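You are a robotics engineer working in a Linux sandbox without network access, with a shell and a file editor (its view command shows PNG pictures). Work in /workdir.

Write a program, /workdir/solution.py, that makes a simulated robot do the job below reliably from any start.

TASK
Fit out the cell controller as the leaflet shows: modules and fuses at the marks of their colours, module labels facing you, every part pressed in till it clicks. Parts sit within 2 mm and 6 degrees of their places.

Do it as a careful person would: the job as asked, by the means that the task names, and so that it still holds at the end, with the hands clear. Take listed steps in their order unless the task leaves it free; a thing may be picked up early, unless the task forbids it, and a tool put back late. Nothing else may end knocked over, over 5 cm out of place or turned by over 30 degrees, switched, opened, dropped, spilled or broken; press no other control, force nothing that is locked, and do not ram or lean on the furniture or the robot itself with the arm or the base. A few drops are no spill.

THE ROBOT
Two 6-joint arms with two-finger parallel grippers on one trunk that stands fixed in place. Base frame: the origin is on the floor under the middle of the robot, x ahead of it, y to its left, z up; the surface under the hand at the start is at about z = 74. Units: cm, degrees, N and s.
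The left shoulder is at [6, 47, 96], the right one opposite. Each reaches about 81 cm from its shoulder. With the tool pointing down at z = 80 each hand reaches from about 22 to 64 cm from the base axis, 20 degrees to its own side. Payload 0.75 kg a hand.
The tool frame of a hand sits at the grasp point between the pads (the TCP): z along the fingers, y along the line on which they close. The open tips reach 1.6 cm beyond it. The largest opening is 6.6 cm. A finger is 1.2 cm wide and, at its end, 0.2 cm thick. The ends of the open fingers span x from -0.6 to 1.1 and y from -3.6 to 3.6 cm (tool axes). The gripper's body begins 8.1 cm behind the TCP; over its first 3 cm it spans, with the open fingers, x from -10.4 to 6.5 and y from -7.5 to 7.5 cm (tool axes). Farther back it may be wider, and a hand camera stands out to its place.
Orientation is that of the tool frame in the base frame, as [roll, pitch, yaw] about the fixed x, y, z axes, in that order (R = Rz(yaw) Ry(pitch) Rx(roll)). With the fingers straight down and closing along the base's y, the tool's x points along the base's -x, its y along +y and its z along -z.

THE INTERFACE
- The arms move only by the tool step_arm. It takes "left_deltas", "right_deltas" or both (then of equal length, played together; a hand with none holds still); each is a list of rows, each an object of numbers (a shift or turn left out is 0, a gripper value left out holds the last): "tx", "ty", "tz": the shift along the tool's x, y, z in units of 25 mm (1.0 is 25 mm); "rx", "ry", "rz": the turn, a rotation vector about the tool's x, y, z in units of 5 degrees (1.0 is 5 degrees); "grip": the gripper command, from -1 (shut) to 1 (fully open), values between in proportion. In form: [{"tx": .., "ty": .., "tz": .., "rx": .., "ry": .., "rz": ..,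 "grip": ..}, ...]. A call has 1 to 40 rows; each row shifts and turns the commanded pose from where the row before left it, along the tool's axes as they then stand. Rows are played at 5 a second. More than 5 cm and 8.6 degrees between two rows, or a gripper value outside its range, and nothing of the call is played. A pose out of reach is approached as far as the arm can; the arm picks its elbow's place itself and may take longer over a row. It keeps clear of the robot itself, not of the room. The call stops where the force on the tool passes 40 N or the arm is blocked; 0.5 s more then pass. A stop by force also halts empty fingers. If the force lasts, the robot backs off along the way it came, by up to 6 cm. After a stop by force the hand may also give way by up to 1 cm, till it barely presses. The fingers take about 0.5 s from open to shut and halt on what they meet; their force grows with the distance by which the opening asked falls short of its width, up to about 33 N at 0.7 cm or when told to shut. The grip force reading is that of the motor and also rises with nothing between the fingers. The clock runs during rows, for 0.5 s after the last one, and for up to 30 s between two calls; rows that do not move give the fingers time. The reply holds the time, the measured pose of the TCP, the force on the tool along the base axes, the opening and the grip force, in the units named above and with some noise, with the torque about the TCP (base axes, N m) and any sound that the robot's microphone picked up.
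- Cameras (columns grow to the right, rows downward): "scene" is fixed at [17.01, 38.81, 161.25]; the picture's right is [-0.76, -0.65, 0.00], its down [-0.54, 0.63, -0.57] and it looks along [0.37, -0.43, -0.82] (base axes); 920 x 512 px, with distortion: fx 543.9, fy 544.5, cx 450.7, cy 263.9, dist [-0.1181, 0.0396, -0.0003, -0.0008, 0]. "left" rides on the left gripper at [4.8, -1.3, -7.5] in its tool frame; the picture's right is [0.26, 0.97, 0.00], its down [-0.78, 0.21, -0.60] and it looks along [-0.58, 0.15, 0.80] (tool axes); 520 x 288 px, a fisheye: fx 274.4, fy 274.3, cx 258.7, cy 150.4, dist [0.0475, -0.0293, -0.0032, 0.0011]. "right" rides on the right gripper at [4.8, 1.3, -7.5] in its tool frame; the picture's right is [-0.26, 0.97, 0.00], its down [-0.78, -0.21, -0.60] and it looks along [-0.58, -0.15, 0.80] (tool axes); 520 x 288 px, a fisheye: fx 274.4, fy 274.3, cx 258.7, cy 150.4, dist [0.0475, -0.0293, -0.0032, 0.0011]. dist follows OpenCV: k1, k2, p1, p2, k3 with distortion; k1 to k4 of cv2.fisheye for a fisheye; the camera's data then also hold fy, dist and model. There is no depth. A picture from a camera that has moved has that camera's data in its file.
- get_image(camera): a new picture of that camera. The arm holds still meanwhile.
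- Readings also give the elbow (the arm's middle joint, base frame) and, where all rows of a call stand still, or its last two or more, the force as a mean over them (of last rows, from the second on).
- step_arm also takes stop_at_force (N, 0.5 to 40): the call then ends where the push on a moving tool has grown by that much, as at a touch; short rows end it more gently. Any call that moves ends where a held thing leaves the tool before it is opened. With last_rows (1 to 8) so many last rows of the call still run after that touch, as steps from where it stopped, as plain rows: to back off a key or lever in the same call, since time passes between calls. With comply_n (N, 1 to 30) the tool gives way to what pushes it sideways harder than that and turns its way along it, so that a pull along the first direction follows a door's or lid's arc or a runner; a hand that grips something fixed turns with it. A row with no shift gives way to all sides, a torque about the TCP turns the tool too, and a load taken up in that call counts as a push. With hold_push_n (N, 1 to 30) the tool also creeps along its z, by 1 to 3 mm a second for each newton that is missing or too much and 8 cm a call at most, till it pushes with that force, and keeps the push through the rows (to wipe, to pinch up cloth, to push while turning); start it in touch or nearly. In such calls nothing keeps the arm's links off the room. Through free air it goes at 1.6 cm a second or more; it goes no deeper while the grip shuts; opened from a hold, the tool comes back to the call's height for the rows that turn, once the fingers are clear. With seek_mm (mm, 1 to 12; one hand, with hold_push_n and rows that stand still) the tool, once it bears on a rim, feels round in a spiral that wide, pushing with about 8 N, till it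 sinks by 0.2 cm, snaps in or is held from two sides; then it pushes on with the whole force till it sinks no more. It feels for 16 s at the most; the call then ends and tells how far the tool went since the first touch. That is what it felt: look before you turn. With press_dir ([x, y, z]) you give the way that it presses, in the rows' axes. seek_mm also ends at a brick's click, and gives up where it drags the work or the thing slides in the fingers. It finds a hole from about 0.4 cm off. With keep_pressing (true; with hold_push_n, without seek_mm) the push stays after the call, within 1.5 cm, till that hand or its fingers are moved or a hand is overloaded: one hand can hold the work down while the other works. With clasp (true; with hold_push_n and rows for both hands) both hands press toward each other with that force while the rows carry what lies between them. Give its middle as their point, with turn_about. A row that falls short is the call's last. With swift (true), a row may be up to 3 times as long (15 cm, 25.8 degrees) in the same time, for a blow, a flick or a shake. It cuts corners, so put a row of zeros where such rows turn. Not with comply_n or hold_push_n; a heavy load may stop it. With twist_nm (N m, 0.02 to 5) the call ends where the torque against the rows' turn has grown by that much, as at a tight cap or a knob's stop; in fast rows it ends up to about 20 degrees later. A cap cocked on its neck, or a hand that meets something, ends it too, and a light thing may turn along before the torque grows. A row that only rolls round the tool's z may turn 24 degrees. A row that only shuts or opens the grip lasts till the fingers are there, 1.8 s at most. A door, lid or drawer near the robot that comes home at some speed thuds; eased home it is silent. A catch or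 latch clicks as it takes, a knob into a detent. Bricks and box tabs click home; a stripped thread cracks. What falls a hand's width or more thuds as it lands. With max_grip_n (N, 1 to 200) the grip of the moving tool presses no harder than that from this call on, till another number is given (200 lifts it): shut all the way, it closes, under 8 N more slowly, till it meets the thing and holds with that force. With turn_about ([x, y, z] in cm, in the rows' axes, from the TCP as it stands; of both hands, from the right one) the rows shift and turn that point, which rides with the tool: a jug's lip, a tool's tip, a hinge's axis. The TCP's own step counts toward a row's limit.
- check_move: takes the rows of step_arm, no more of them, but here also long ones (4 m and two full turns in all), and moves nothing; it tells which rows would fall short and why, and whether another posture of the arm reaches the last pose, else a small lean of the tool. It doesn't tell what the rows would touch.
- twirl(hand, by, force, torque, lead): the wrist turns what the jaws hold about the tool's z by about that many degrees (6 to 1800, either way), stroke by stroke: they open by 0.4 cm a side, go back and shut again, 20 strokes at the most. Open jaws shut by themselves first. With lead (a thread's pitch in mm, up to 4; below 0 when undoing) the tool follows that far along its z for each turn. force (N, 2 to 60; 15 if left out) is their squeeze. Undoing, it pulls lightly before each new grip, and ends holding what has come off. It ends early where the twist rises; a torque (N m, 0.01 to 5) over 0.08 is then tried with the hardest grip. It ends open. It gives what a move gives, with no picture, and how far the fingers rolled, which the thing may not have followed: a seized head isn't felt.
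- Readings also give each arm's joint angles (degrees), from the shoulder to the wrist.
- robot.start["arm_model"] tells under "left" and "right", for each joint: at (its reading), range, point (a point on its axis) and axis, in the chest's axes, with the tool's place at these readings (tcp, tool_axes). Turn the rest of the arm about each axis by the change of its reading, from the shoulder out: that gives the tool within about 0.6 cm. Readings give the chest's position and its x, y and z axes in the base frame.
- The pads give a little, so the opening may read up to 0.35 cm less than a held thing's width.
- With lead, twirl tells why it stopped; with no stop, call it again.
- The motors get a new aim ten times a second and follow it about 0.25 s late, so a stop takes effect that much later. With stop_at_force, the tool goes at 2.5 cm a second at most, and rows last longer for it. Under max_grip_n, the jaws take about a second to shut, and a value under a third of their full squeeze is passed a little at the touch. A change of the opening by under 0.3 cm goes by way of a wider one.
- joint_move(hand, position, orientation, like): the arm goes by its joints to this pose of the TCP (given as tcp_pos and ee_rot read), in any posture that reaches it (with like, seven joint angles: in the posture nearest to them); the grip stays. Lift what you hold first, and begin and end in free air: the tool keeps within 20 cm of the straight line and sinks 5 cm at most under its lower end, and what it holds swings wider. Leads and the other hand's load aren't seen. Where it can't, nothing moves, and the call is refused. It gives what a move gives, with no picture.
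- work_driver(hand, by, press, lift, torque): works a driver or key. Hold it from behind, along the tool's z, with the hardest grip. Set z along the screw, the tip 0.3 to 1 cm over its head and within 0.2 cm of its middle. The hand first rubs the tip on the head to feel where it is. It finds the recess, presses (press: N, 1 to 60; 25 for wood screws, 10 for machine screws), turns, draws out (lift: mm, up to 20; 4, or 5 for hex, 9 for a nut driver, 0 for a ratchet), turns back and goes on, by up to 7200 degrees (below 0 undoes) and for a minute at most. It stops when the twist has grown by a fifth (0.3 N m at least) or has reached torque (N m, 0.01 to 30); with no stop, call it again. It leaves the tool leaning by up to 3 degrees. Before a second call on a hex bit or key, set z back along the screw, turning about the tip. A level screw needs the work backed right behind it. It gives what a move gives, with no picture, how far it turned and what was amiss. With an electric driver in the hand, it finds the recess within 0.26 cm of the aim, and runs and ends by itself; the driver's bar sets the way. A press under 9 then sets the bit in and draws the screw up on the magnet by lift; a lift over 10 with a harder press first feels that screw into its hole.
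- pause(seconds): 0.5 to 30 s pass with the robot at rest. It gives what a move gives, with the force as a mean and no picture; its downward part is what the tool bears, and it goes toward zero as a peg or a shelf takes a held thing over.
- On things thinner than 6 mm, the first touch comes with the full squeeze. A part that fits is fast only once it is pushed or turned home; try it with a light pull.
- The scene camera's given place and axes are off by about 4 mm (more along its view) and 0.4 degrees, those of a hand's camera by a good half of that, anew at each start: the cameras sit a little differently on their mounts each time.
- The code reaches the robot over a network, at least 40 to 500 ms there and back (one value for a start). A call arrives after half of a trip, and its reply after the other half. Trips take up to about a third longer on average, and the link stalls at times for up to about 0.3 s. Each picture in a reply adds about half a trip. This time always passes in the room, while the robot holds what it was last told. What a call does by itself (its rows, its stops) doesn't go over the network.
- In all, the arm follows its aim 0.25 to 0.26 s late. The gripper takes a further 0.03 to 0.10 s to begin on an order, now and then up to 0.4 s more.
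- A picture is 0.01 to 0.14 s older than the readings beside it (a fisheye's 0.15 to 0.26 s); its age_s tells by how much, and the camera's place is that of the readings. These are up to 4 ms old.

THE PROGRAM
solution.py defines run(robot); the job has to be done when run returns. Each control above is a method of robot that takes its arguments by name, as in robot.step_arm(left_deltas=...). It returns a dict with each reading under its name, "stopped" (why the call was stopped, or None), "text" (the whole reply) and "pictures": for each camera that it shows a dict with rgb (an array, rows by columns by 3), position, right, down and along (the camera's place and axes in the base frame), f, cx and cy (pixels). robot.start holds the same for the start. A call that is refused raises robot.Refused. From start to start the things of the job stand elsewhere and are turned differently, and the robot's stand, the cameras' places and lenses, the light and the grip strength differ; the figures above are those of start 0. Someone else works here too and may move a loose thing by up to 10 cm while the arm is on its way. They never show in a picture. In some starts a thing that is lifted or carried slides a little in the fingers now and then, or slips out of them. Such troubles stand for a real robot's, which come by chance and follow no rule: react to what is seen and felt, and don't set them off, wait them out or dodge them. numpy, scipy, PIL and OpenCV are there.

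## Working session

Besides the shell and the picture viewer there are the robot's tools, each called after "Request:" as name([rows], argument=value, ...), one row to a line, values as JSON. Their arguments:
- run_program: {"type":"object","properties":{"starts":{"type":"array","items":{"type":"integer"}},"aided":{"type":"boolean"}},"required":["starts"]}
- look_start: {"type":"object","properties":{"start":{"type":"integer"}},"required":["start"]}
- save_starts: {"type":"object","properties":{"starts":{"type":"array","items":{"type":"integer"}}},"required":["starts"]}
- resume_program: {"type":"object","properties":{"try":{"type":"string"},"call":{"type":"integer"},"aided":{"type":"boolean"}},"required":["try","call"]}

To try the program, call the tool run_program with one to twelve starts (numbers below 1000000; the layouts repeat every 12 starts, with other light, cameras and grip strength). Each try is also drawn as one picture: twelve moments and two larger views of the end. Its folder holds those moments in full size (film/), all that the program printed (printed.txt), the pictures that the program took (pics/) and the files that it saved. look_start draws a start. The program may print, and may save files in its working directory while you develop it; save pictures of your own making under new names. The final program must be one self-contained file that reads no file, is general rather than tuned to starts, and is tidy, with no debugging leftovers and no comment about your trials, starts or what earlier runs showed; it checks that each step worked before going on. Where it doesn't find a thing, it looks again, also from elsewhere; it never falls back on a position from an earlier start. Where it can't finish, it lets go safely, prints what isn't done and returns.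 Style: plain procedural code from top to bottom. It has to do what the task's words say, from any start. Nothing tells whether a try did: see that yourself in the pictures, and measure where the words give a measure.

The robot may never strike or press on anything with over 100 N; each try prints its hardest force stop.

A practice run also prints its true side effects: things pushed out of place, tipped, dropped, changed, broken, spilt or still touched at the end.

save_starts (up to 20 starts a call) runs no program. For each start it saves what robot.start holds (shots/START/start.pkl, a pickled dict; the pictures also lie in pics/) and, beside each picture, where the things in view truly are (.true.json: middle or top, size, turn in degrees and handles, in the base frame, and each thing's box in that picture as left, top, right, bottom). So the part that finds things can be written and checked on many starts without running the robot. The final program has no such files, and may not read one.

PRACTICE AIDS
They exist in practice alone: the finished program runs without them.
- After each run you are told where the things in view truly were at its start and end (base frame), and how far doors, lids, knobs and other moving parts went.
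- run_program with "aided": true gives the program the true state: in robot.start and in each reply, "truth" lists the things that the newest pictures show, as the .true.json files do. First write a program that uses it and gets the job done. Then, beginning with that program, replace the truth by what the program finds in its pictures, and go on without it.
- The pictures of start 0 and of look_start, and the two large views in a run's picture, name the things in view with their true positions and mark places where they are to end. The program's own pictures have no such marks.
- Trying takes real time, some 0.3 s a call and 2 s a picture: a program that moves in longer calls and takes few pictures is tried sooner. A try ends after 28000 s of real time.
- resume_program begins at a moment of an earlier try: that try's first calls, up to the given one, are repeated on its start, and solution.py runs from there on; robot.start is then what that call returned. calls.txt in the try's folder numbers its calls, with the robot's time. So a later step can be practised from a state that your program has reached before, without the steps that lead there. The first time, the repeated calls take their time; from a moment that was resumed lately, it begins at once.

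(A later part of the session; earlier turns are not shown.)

```bash
cd /workdir; wc -l src/*.py; cat mk.sh; ls dev; ls runs 2>/dev/null | tail -30; ls
```

```text
   71 src/a_head.py
  129 src/b_shapes.py
  220 src/c_vision.py
  177 src/d_kin.py
  306 src/e_motion.py
  226 src/f_find.py
  150 src/g_plan.py
  127 src/h_handle.py
  214 src/i_insert.py
  142 src/j_main.py
 1762 total
#!/bin/bash
cd /workdir; if [ -n "$1" ]; then cat src/*.py dev/dbg.py dev/$1.py > solution.py; else cat src/*.py > solution.py; fi
(cat src/*.py dev/dbg.py) > dev/lib.py; python3 -m py_compile solution.py
ba.py
ba2.py
base0.py
col.py
cov.py
dbg.py
det.pkl
det.py
det2.py
dr.py
drops.pkl
drops.py
e1.py
e2.py
e3.py
ed.py
ev.py
exp1.py
exp2.py
exp3.py
exp4.py
exp5.py
fake.py
fing.pkl
fing.py
g1.py
g2.py
g3.py
g4.py
geo.py
h1.py
lib.py
mont.py
pl.py
pl1.txt
pl2.txt
q1.pkl
q1.py
rep.py
sh.sh
sum.sh
t1.py
t10.py
t11.py
t12.py
t13.py
t2.py
t3.py
t4.py
t5.py
t6.py
t7.py
t8.py
t9.py
tr.py
vis0.py
vv.py
z.py
019_start4
020_start4
021_start0
021_start3
022_start1
022_start2
022_start5
022_start6
022_start7
022_start8
023_start12
023_start13
023_start14
023_start15
023_start16
023_start17
023_start18
023_start19
023_start20
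023_start21
023_start22
023_start23
024_start24
024_start25
024_start26
024_start27
024_start28
024_start29
024_start30
024_start34
__pycache__
dev
mk.sh
pics
runs
shots
solution.py
src
start0
v
```

View /workdir/v/a.png

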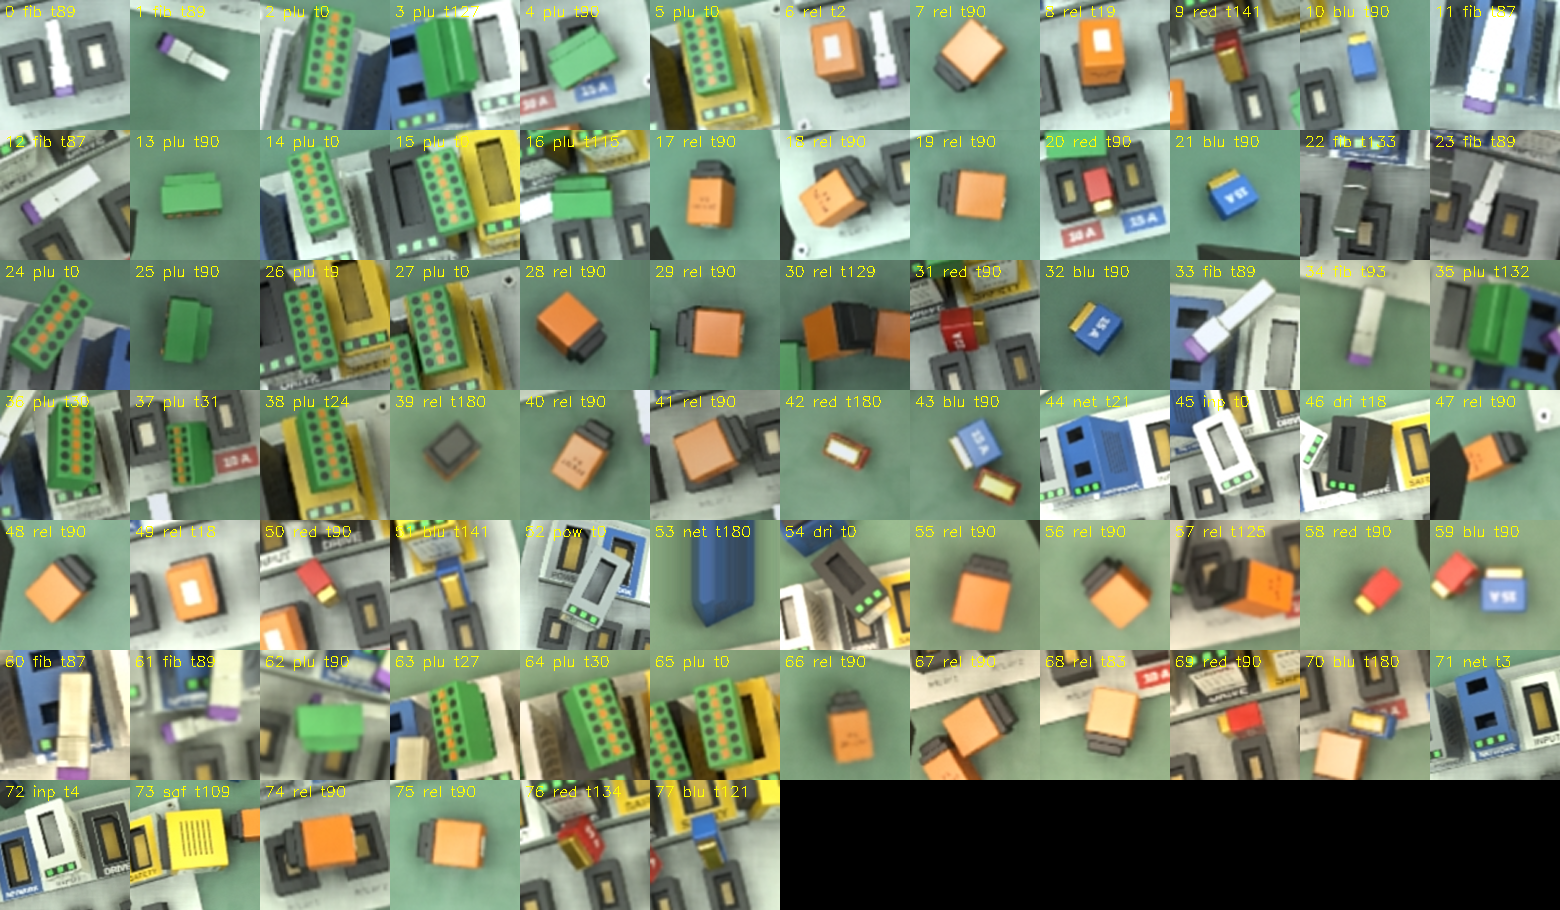

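```bash
cd /workdir; cat src/a_head.py src/b_shapes.py src/c_vision.py
```

```text
"""Fits out the cell controller: modules, transceivers, terminal plugs, relays and fuses.

Lengths are in cm and angles in radians unless a name or a comment says otherwise.
A pose is a 4 x 4 matrix. A part's frame lies in the middle of its foot, with z up
and x pointing away from the robot when the part sits in its place.
"""
import re

import cv2
import numpy as np
from scipy.spatial.transform import Rotation

DEG = np.pi / 180
X, Y, Z = np.eye(3)


# ---------------------------------------------------------------- poses

def pose(position=(0, 0, 0), rotation=np.eye(3)):
    out = np.zeros(np.shape(rotation)[:-2] + (4, 4))
    out[..., :3, :3], out[..., :3, 3], out[..., 3, 3] = rotation, position, 1
    return out


def inverse(T):
    return pose(-T[:3, :3].T @ T[:3, 3], T[:3, :3].T)


def apply(T, points):
    return points @ np.swapaxes(T[..., :3, :3], -1, -2) + (T[:3, 3] if T.ndim == 2 else T[:, None, :3, 3])


def turn(axis, angle):
    return Rotation.from_rotvec(np.multiply.outer(angle, axis)).as_matrix()


def rotvec(R):
    return Rotation.from_matrix(R).as_rotvec()


def shifted(T, step):
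    return pose(T[:3, 3] + step, T[:3, :3])


def nudged(T, twist, about):
    """T after a shift and a turn about a point, both given along the base axes."""
    R = turn(twist[3:], 1.0)
    return pose(about + twist[:3] - R @ about, R) @ T


def difference(A, B):
    """The shift and the turn, along the base axes, that lead from B to A."""
    return np.r_[A[:3, 3] - B[:3, 3], rotvec(A[:3, :3] @ B[:3, :3].T)]


def yaw_of(T):
    return np.arctan2(T[1, 0] - T[0, 1], T[0, 0] + T[1, 1])


def lean_of(T):
    return np.arccos(np.clip(T[2, 2], -1, 1))


def unit(v):
    return v / (np.linalg.norm(v, axis=-1, keepdims=True) + 1e-9)


def wrapped(angle):
    return (angle + np.pi) % (2 * np.pi) - np.pi


# ---------------------------------------------------------------- what the things look like

# Steel mirrors what is round it and has no colour of its own; its values are negative to mark that.
PAINT = dict(mat=(88, 125, 98), plate=(160, 165, 150), rail=(150, 160, 142), black=(55, 56, 52),
             pit=(28, 30, 26), gold=(165, 135, 50), white=(215, 215, 195), led=(80, 210, 90),
             orange=(210, 120, 40), steel=(-60, -60, -60), power=(130, 136, 128), network=(50, 92, 150),
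             input=(205, 210, 190), drive=(58, 58, 54), safety=(200, 170, 35), plug=(66, 135, 70),
             relay=(210, 120, 40), red=(165, 40, 35), blue=(50, 100, 170), fibre=(135, 85, 165),
             holder=(55, 56, 52))
MODULES = ('power', 'network', 'input', 'drive', 'safety')
SIZE = dict({name: (5.57, 2.98, 6.02) for name in MODULES}, plug=(3.74, 1.74, 2.48), relay=(2.71, 2.14, 4.03),
            red=(2.6, 1.43, 2.62), blue=(2.6, 1.43, 2.62), fibre=(1.18, 1.4, 5.0), holder=(3.95, 7.94, 2.42))
FOOT = 0.8
RIM, HOLDER_FLOOR = 2.15, 0.5
BAY_X, BAY_Y = 3.51, (9.2, 4.6, 0, -4.6, -9.2)
ROW_X, RELAY_Y, FUSE_Y = -4.3, (9.2, 4.6, 0), dict(red=-5.2, blue=-9.4)
SLOT_X, CAGE_X = 0.41, (1.71, -0.9)
FEET = dict({name: (4.4, 2.2) for name in MODULES}, plug=(3.2, 1.15), relay=(2.2, 1.6), red=(2.2, 1.1),
            blue=(2.2, 1.1), fibre=(0.85, 1.35))
DEPTHS = dict({name: FOOT for name in MODULES}, plug=0.75, relay=0.55, red=0.55, blue=0.55, fibre=3.0)


def block(x, y, length, width, low, high, paint, shade=1.0):
    return [(x - length / 2, y - width / 2, low, x + length / 2, y + width / 2, high,
             *np.multiply(PAINT[paint], shade))]


def pierced(x, y, length, width, low, high, paint, holes):
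    """A block with holes (x, y, length, width) in a row along x."""
    boxes, start, colour = [], x - length / 2, PAINT[paint]
    for hx, hy, hl, hw in holes:
        boxes += [(start, y - width / 2, low, hx - hl / 2, y + width / 2, high, *colour),
                  (hx - hl / 2, y - width / 2, low, hx + hl / 2, hy - hw / 2, high, *colour),
                  (hx - hl / 2, hy + hw / 2, low, hx + hl / 2, y + width / 2, high, *colour)]
        start = hx + hl / 2
    return boxes + [(start, y - width / 2, low, x + length / 2, y + width / 2, high, *colour)]


def lining(x, y, length, width, low, high, paint, shade=1.0):
    """The floor and the four walls of a hole."""
    skin = 0.008
    boxes = block(x, y, length, width, low, low + skin, paint, shade)
    for side in (-0.5, 0.5):
        boxes += block(x + side * length, y, skin, width, low, high - skin, paint, shade)
        boxes += block(x, y + side * width, length, skin, low, high - skin, paint, shade)
    return boxes


def plate_boxes():
    boxes = block(0.1, 0, 16.94, 27.95, 0, 0.34, 'plate') + block(3.5, 0, 6.7, 23.5, 0.34, 1.13, 'pit', 1.3)
    for name, y in zip(MODULES, BAY_Y):
        hole, low, high = (BAY_X, y, 4.51, 2.31), y - 2.3 - 0.3 * (y < -9), y + 2.3 + 0.3 * (y > 9)
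        boxes += pierced(3.5, (low + high) / 2, 6.79, high - low, 1.13, 2.13, 'rail', [hole])
        boxes += pierced(3.42, y, 6.36, 4.08, 2.13, 2.15, name, [hole]) + lining(*hole, 1.15, 2.15, 'pit', 1.4)
        boxes += block(BAY_X, y, 3.44, 1.25, 1.15, 1.17, 'gold')
    for y, width in [(y, 2.77) for y in RELAY_Y] + [(y, 2.27) for y in FUSE_Y.values()]:
        hole = (ROW_X, y, 2.3, width - 1.06)
        boxes += pierced(ROW_X, y, 3.77, width, 0.34, 2.12, 'black', [hole]) + lining(*hole, 1.34, 2.12, 'pit')
        boxes += block(ROW_X, y, 1.43, hole[3] / 2, 1.34, 1.36, 'gold')
    for name, y in FUSE_Y.items():
        boxes += block(-7.15, y, 1.28, 2.79, 0.34, 0.36, name)
    return boxes


def part_boxes(kind):
    length, width, height = SIZE[kind]
    if kind in MODULES:
        cages = kind == 'network'
        holes = [(x, 0, 0.95, 1.44) for x in sorted(CAGE_X)] if cages else [(SLOT_X, 0, 3.31, 1.27)]
        floor = height - DEPTHS['fibre' if cages else 'plug']
        boxes = block(0, 0, 4.4, 2.2, 0, FOOT, 'pit') + block(0, 0, length, width, FOOT, floor, kind)
        boxes += pierced(0, 0, length, width, floor, height, kind, holes)
        for hole in holes:
            boxes += lining(*hole, floor, height, kind, 0.3 if cages else 0.5)
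        boxes += block(-2.33, 0, 0.6, 2.4, height, height + 0.02, 'black', 1.1)
        for y in (-0.8, 0, 0.8):
            boxes += block(-2.33, y, 0.44, 0.44, height, height + 0.06, 'led')
        return boxes + block(-length / 2, 0, 0.02, 2.61, 1.38, 5.45, 'white', 1.2)
    if kind == 'plug':
        boxes = block(0, 0, 3.2, 1.15, 0, FOOT, kind, 0.5) + block(0, 0, length, width, FOOT, height, kind)
        for i in range(6):
            boxes += block((i - 2.5) * 0.59, 0, 0.36, 0.36, height, height + 0.06, 'orange')
        return boxes
    if kind == 'relay':
        return (block(0, 0, 2.2, 1.6, 0, FOOT, 'pit') + block(0, 0, length, width, FOOT, 1.18, 'pit')
                + block(0, 0, length, width, 1.18, height, kind)
                + block(0, 0, 1.22, 0.83, height, height + 0.025, 'white'))
    if kind == 'fibre':
        return (block(0, 0, 0.85, 1.35, 0, 3.0, 'steel') + block(0, 0, length, width, 3.0, 4.5, 'steel', 2.0)
                + block(0, 0, length, width, 4.5, height, kind)
                + [box for y in (-0.33, 0.33) for box in block(0, y, 0.49, 0.5, height, height + 0.005, 'steel')])
    if kind == 'holder':
        return block(0, 0, length, width, 0, height, kind)
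    return block(0, 0, 2.2, 1.1, 0, FOOT, 'gold', 0.7) + block(0, 0, length, width, FOOT, height, kind)


def make_shape(boxes, solids=None):
    """Painted boxes, points every millimetre along their edges, and the solids to keep clear of."""
    boxes = np.array(boxes, float)
    low, high = boxes[:, :3], boxes[:, 3:6]
    points, along, rank = [], [], []
    for box in boxes:
        ends = box[:6].reshape(2, 3)
        thin = ends[1] - ends[0] < 0.03
        if thin[:2].any() and box[6:].sum() < 400:
            continue
        for a, i, j in np.ndindex(3, 2, 2):
            b, c = (a + 1) % 3, (a + 2) % 3
            if thin[a] or (thin[b] and not i) or (thin[c] and not j):
                continue
            span = ends[1, a] - ends[0, a] - 0.1
            count = max(1, int(span / 0.1))
            edge = np.zeros((count, 3))
            edge[:, a] = ends[0, a] + 0.05 + span * (np.arange(count) + 0.5) / count
            edge[:, b], edge[:, c] = ends[i, b], ends[j, c]
            points.append(edge)
            along += [a] * count
            rank += list(np.arange(count) - count // 2)
    bounds = np.r_[low.min(0), high.max(0)]
    return dict(low=low, high=high, colour=boxes[:, 6:], points=np.vstack(points), along=np.array(along),
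                rank=np.array(rank), bounds=bounds, solids=np.array(solids or [bounds])[:, :6])


SHAPES = {kind: make_shape(part_boxes(kind)) for kind in SIZE}
SHAPES['plate'] = make_shape(plate_boxes(), block(0.1, 0, 17, 28, 0, 0.4, 'plate')
                             + block(3.5, 0, 6.8, 23.6, 0, 2.15, 'rail')
                             + block(ROW_X, 0, 3.8, 21.2, 0, 2.15, 'black'))


# ---------------------------------------------------------------- fitting shapes to pictures

CONTRAST = (1.6 * np.eye(3) - 0.8 / 3).astype('f4')     # gloss and shade make hue a surer cue than brightness


def camera_pose(picture):
    axes = np.transpose([picture['right'], picture['down'], picture['along']])
    return pose(picture['position'], Rotation.from_matrix(axes).as_matrix())


def project(view, points):
    """Pixels of points in the base frame."""
    x, y, z = np.moveaxis((points - view['camera'][:3, 3]) @ view['camera'][:3, :3], -1, 0)
    d = view['dist']
    if view['model'] == 'fisheye':
        radius = np.hypot(x, y) + 1e-12
        angle = np.minimum(np.arctan2(radius, z), 1.4)
        a2 = angle * angle
        scale = angle * (1 + a2 * (d[0] + a2 * (d[1] + a2 * (d[2] + a2 * d[3])))) / radius
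        u, v = x * scale, y * scale
    else:
        a, b = x / np.maximum(z, 1), y / np.maximum(z, 1)
        r2 = a * a + b * b
        scale = 1 + r2 * (d[0] + r2 * (d[1] + r2 * d[4]))
        u = a * scale + 2 * d[2] * a * b + d[3] * (r2 + 2 * a * a)
        v = b * scale + 2 * d[3] * a * b + d[2] * (r2 + 2 * b * b)
    return np.stack([u * view['f'] + view['cx'], v * view['fy'] + view['cy']], -1)


def read_pixels(image, pixels):
    grid = pixels.reshape(len(pixels), -1, 2).astype(np.float32)
    values = cv2.remap(image, grid[..., 0], grid[..., 1], cv2.INTER_LINEAR, borderMode=cv2.BORDER_CONSTANT)
    return values.reshape(pixels.shape[:-1] + image.shape[2:])


def hit_boxes(origin, slopes, low, high):
    """Where rays enter boxes, and where they pass each pair of faces."""
    a, b = (low - origin) * slopes[:, None], (high - origin) * slopes[:, None]
    near, far = np.minimum(a, b), np.maximum(a, b)
    enter = np.maximum(np.maximum(near[..., 0], near[..., 1]), near[..., 2])
    leave = np.minimum(np.minimum(far[..., 0], far[..., 1]), far[..., 2])
    return np.where((enter <= leave) & (enter > 0), enter, np.inf), near


def cast_rays(view, rays, things):
    """For rays from the camera: the distance, the expected colour and which thing they meet."""
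    origin = view['camera'][:3, 3]
    distance = (view['table'] - 0.3 - origin[2]) / np.minimum(rays[:, 2], -1e-3)
    colour = np.tile(np.array(PAINT['mat'], float), (len(rays), 1))
    owner = np.full(len(rays), -1)
    for index, thing in enumerate(things):
        shape, T = SHAPES[thing['kind']], thing['pose']
        start, local = apply(inverse(T), origin), rays @ T[:3, :3]
        slopes = 1 / np.where(abs(local) < 1e-9, 1e-9, local)
        i = np.flatnonzero(hit_boxes(start, slopes, shape['bounds'][:3], shape['bounds'][3:])[0][:, 0] < distance)
        if len(i):
            enter, near = hit_boxes(*(a.astype('f4') for a in (start, slopes[i], shape['low'], shape['high'])))
            each, box = np.arange(len(i)), enter.argmin(1)
            first, axis = enter[each, box], near[each, box].argmax(1)
            keep = first < distance[i]
            i, box, axis = i[keep], box[keep], axis[keep]
            light = 0.6 - 0.4 * np.sign(local[i, axis]) * T[2, axis]
            distance[i], colour[i], owner[i] = first[keep], shape['colour'][box] * light[:, None], index
    return distance, colour, owner


def visible_edges(view, targets, others, gap=3.0, side=2.2, hidden_too=False):
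    """Points on the targets' edges, `gap` pixels apart, that should show as clean colour steps."""
    things, origin = targets + others, view['camera'][:3, 3]
    shapes = [SHAPES[t['kind']] for t in targets]
    points = np.vstack([apply(t['pose'], s['points']) for t, s in zip(targets, shapes)])
    tangent = np.vstack([t['pose'][:3, :3].T[s['along']] for t, s in zip(targets, shapes)])
    rank = np.concatenate([s['rank'] for s in shapes])
    pixels = project(view, points)
    step = project(view, points + 0.1 * tangent) - pixels
    length, distance = np.linalg.norm(step, axis=1) + 1e-9, np.linalg.norm(points - origin, axis=1)
    rays = (points - origin) / distance[:, None]
    keep = rank % 2 ** np.clip(np.round(np.log2(gap / length)), 0, 5).astype(int) == 0
    keep &= (rays @ view['camera'][:3, 2] > 0.3) & (length > 0.025 * view['f'] / distance)
    if not hidden_too:
        keep &= read_pixels(view['open'], pixels) > 0.99
    i = np.flatnonzero(keep)
    i = i[cast_rays(view, rays[i], things)[0] > distance[i] - 0.03]
    across = unit(np.cross(rays[i], tangent[i])) / view['f']
    _, colour, owner = cast_rays(view, np.vstack([rays[i] + s * across for s in (-side, -0.3, 0.3, side)]), things)
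    colour, owner = colour.reshape(4, -1, 3), owner.reshape(4, -1)[1:3]
    normal = np.stack([-step[i, 1], step[i, 0]], 1) / length[i, None]
    normal *= np.sign(((project(view, origin + rays[i] + across) - pixels[i]) * normal).sum(1))[:, None]
    jumps = np.linalg.norm(np.diff(colour, axis=0), axis=2)
    keep = (jumps[1] > 18) & (jumps[0] < 14) & (jumps[2] < 14) & ((owner >= 0) & (owner < len(targets))).any(0)
    return dict(points=points[i[keep]], pixels=pixels[i[keep]], normal=normal[keep],
                change=unit((colour[2] - colour[1]) @ CONTRAST)[keep], steel=(colour[1:3, keep, 0] < 0).any(0))


def match_edges(view, edges, reach):
    """How far along its normal each edge really lies (pixels), and how clearly it shows."""
    steps = np.arange(-reach - 1, reach + 1.01, 0.5)
    line = read_pixels(view['contrast'], edges['pixels'][:, None] + steps[:, None] * edges['normal'][:, None])
    slope = line[:, 3:] + line[:, 2:-1] - line[:, 1:-2] - line[:, :-3]
    steps = (steps[3:] + steps[:-3]) / 2
    size = np.linalg.norm(slope, axis=2)
    strength = np.where(edges['steel'][:, None], size, (slope * edges['change'][:, None]).sum(2))
    agree = (strength / (size + 1e-6))[:, 1:-1]
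    before, here, after = strength[:, :-2], strength[:, 1:-1], strength[:, 2:]
    peak = (here >= before) & (here > after) & (here > 6) & (agree > 0.5)
    score = peak * np.sqrt(abs(here)) * agree ** 2 / (1 + (steps[1:-1] / (0.7 * reach)) ** 2)
    best = np.arange(len(score)), score.argmax(1)
    a, b, c = before[best], here[best], after[best]
    offset = steps[best[1] + 1] + 0.25 * np.clip((a - c) / np.minimum(a - 2 * b + c, -1e-6), -1, 1)
    return offset, peak[best] * np.minimum(b / 30, 1)


def moved(things, move):
    return [dict(thing, pose=move @ thing['pose']) for thing in things]


def fit_edges(view, targets, others, about, spread, reaches, move=np.eye(4), axes=np.eye(3)):
    """The rigid move of the targets that lays their edges best on those in the picture.

    `spread` is how far they may be off: shifts along `axes`, and turns about these at the point `about`.
    The result tells the move, its covariance, and how many and what share of the edges were found.
    """
    both = np.kron(np.eye(2), axes)
    prior = both @ np.diag(1 / np.square(spread)) @ both.T
    result = dict(move=move, covariance=np.linalg.inv(prior), count=0, share=0.0, scatter=1.0)
    for reach in reaches:
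        edges = visible_edges(view, moved(targets, move), others)
        if len(edges['points']) < 8:
            return dict(result, count=0, share=0.0)
        offset, clarity = match_edges(view, edges, reach)
        normal, rest = edges['normal'], apply(inverse(move), edges['points'])
        wanted = edges['pixels'] + offset[:, None] * normal
        for _ in range(4):
            points, centre = apply(move, rest), apply(move, about)
            pixels = project(view, points)
            error = ((wanted - pixels) * normal).sum(1)
            slope = np.stack([((project(view, points + 1e-3 * e) - pixels) * normal).sum(1) for e in (X, Y, Z)], 1)
            J = 1e3 * np.hstack([slope, np.cross(points - centre, slope)])
            weight = clarity / (1 + (error / (0.25 * reach)) ** 2)
            covariance = np.linalg.inv((J.T * weight) @ J + prior)
            so_far = np.r_[centre - about, rotvec(move[:3, :3])]
            move = nudged(move, covariance @ ((J.T * weight) @ error - prior @ so_far), centre)
        found = (abs(error) < 1) & (clarity > 0)
        result = dict(move=move, covariance=covariance, count=int(found.sum()), share=found.mean(),
                      scatter=np.minimum(abs(error), 1).mean())
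    return result


def slopes_of(view, blur):
    """The picture's colour slopes along columns and rows, nearly of unit length where they are clear."""
    key = 'slopes', round(blur, 1)
    if key not in view:
        image = cv2.GaussianBlur(view['contrast'], (0, 0), key[1])
        slopes = np.dstack([cv2.Sobel(image, -1, 1, 0), cv2.Sobel(image, -1, 0, 1)]) / 8
        slopes *= (view['open'] / np.sqrt((slopes * slopes).sum(2) + 9))[..., None]
        view[key] = np.pad(slopes, ((1, 1), (1, 1), (0, 0)))
    return view[key]


def score_edges(view, edges, pixels, blur):
    """How well the edges agree with the picture, for many ways to lay them on it."""
    slopes = slopes_of(view, blur)
    column, row = np.moveaxis(np.rint(pixels + 1).astype(int), -1, 0)
    seen = slopes[np.clip(row, 0, slopes.shape[0] - 1), np.clip(column, 0, slopes.shape[1] - 1)]
    expected = np.hstack([edges['change'] * edges['normal'][:, :1], edges['change'] * edges['normal'][:, 1:]])
    score = np.einsum('...nc,nc->...', seen, (expected * ~edges['steel'][:, None]).astype('f4'))
    (nx, ny), steel = edges['normal'][edges['steel']].T[..., None], seen[..., edges['steel'], :]
    across, along = steel[..., :3] * nx + steel[..., 3:] * ny, steel[..., :3] * ny - steel[..., 3:] * nx
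    return score + (np.linalg.norm(across, axis=-1) - np.linalg.norm(along, axis=-1)).sum(-1)


def search_edges(view, targets, others, axis, about, angles, ways, reach, count=13):
    """The best of many moves of the targets: turns about an axis, and shifts along two ways."""
    grid = np.linspace(-reach, reach, count)
    pitch = (grid[1] - grid[0]) * view['f'] / np.linalg.norm(about - view['camera'][:3, 3])
    best = 0.0, np.eye(4)
    for angle in angles:
        move = nudged(np.eye(4), np.r_[0, 0, 0, angle * axis], about)
        edges = visible_edges(view, moved(targets, move), others, max(3, pitch * 2), 1.0, hidden_too=True)
        if len(edges['points']) >= 8:
            u, v = ((project(view, edges['points'] + 0.1 * way) - edges['pixels']) / 0.1 for way in ways)
            pixels = edges['pixels'] + grid[:, None, None, None] * u + grid[:, None, None] * v
            score = score_edges(view, edges, pixels, max(1.0, 0.6 * pitch)) / len(edges['points'])
            i, j = np.unravel_index(score.argmax(), score.shape)
            if score[i, j] > best[0]:
                best = score[i, j], shifted(move, grid[i] * ways[0] + grid[j] * ways[1])
    return best


def finger_outlines(opening):
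    """The corners of the convex pieces that make up both fingers, in the tool frame."""
    return [piece * [1, side, 1] + [0, side * opening / 2, 0] for side in (-1, 1) for piece in FINGER]


def greenness(colours):
    return colours[..., 1] / (colours[..., [0, 2]].max(-1) + 1)


def make_view(picture, camera, table, tool=None, opening=None):
    """A picture made ready for fitting; 'open' is 1 where neither a finger nor the border is."""
    view = dict(picture, camera=camera, table=table)
    view['image'] = cv2.GaussianBlur(picture['rgb'].astype('f4'), (0, 0), 0.6)
    covered = np.zeros(picture['rgb'].shape[:2], np.uint8)
    if tool is not None:
        blend = np.linspace(0, 1, 6)[:, None, None, None]
        for corners in finger_outlines(opening):
            points = apply(tool, (corners[:, None] * blend + corners * (1 - blend)).reshape(-1, 3))
            points = points[(points - camera[:3, 3]) @ camera[:3, 2] > 0.3]
            cv2.fillConvexPoly(covered, cv2.convexHull(np.rint(project(view, points)).astype(np.int32)), 1)
        covered = cv2.dilate(covered, cv2.getStructuringElement(cv2.MORPH_ELLIPSE, (11, 11)))
    view['open'] = np.pad(1 - covered[3:-3, 3:-3], 3).astype('f4')
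    mat = view['image'][view['open'] > 0]
    mat = mat[greenness(mat) > max(1.1, np.percentile(greenness(mat), 60))]
    if len(mat) > 500:
        view['image'] *= np.array(PAINT['mat'], 'f4') / np.median(mat, 0)
    view['contrast'] = view['image'] @ CONTRAST
    view['image'] = np.where(picture['rgb'] > 247, np.maximum(view['image'], 225), view['image'])
    return view
```

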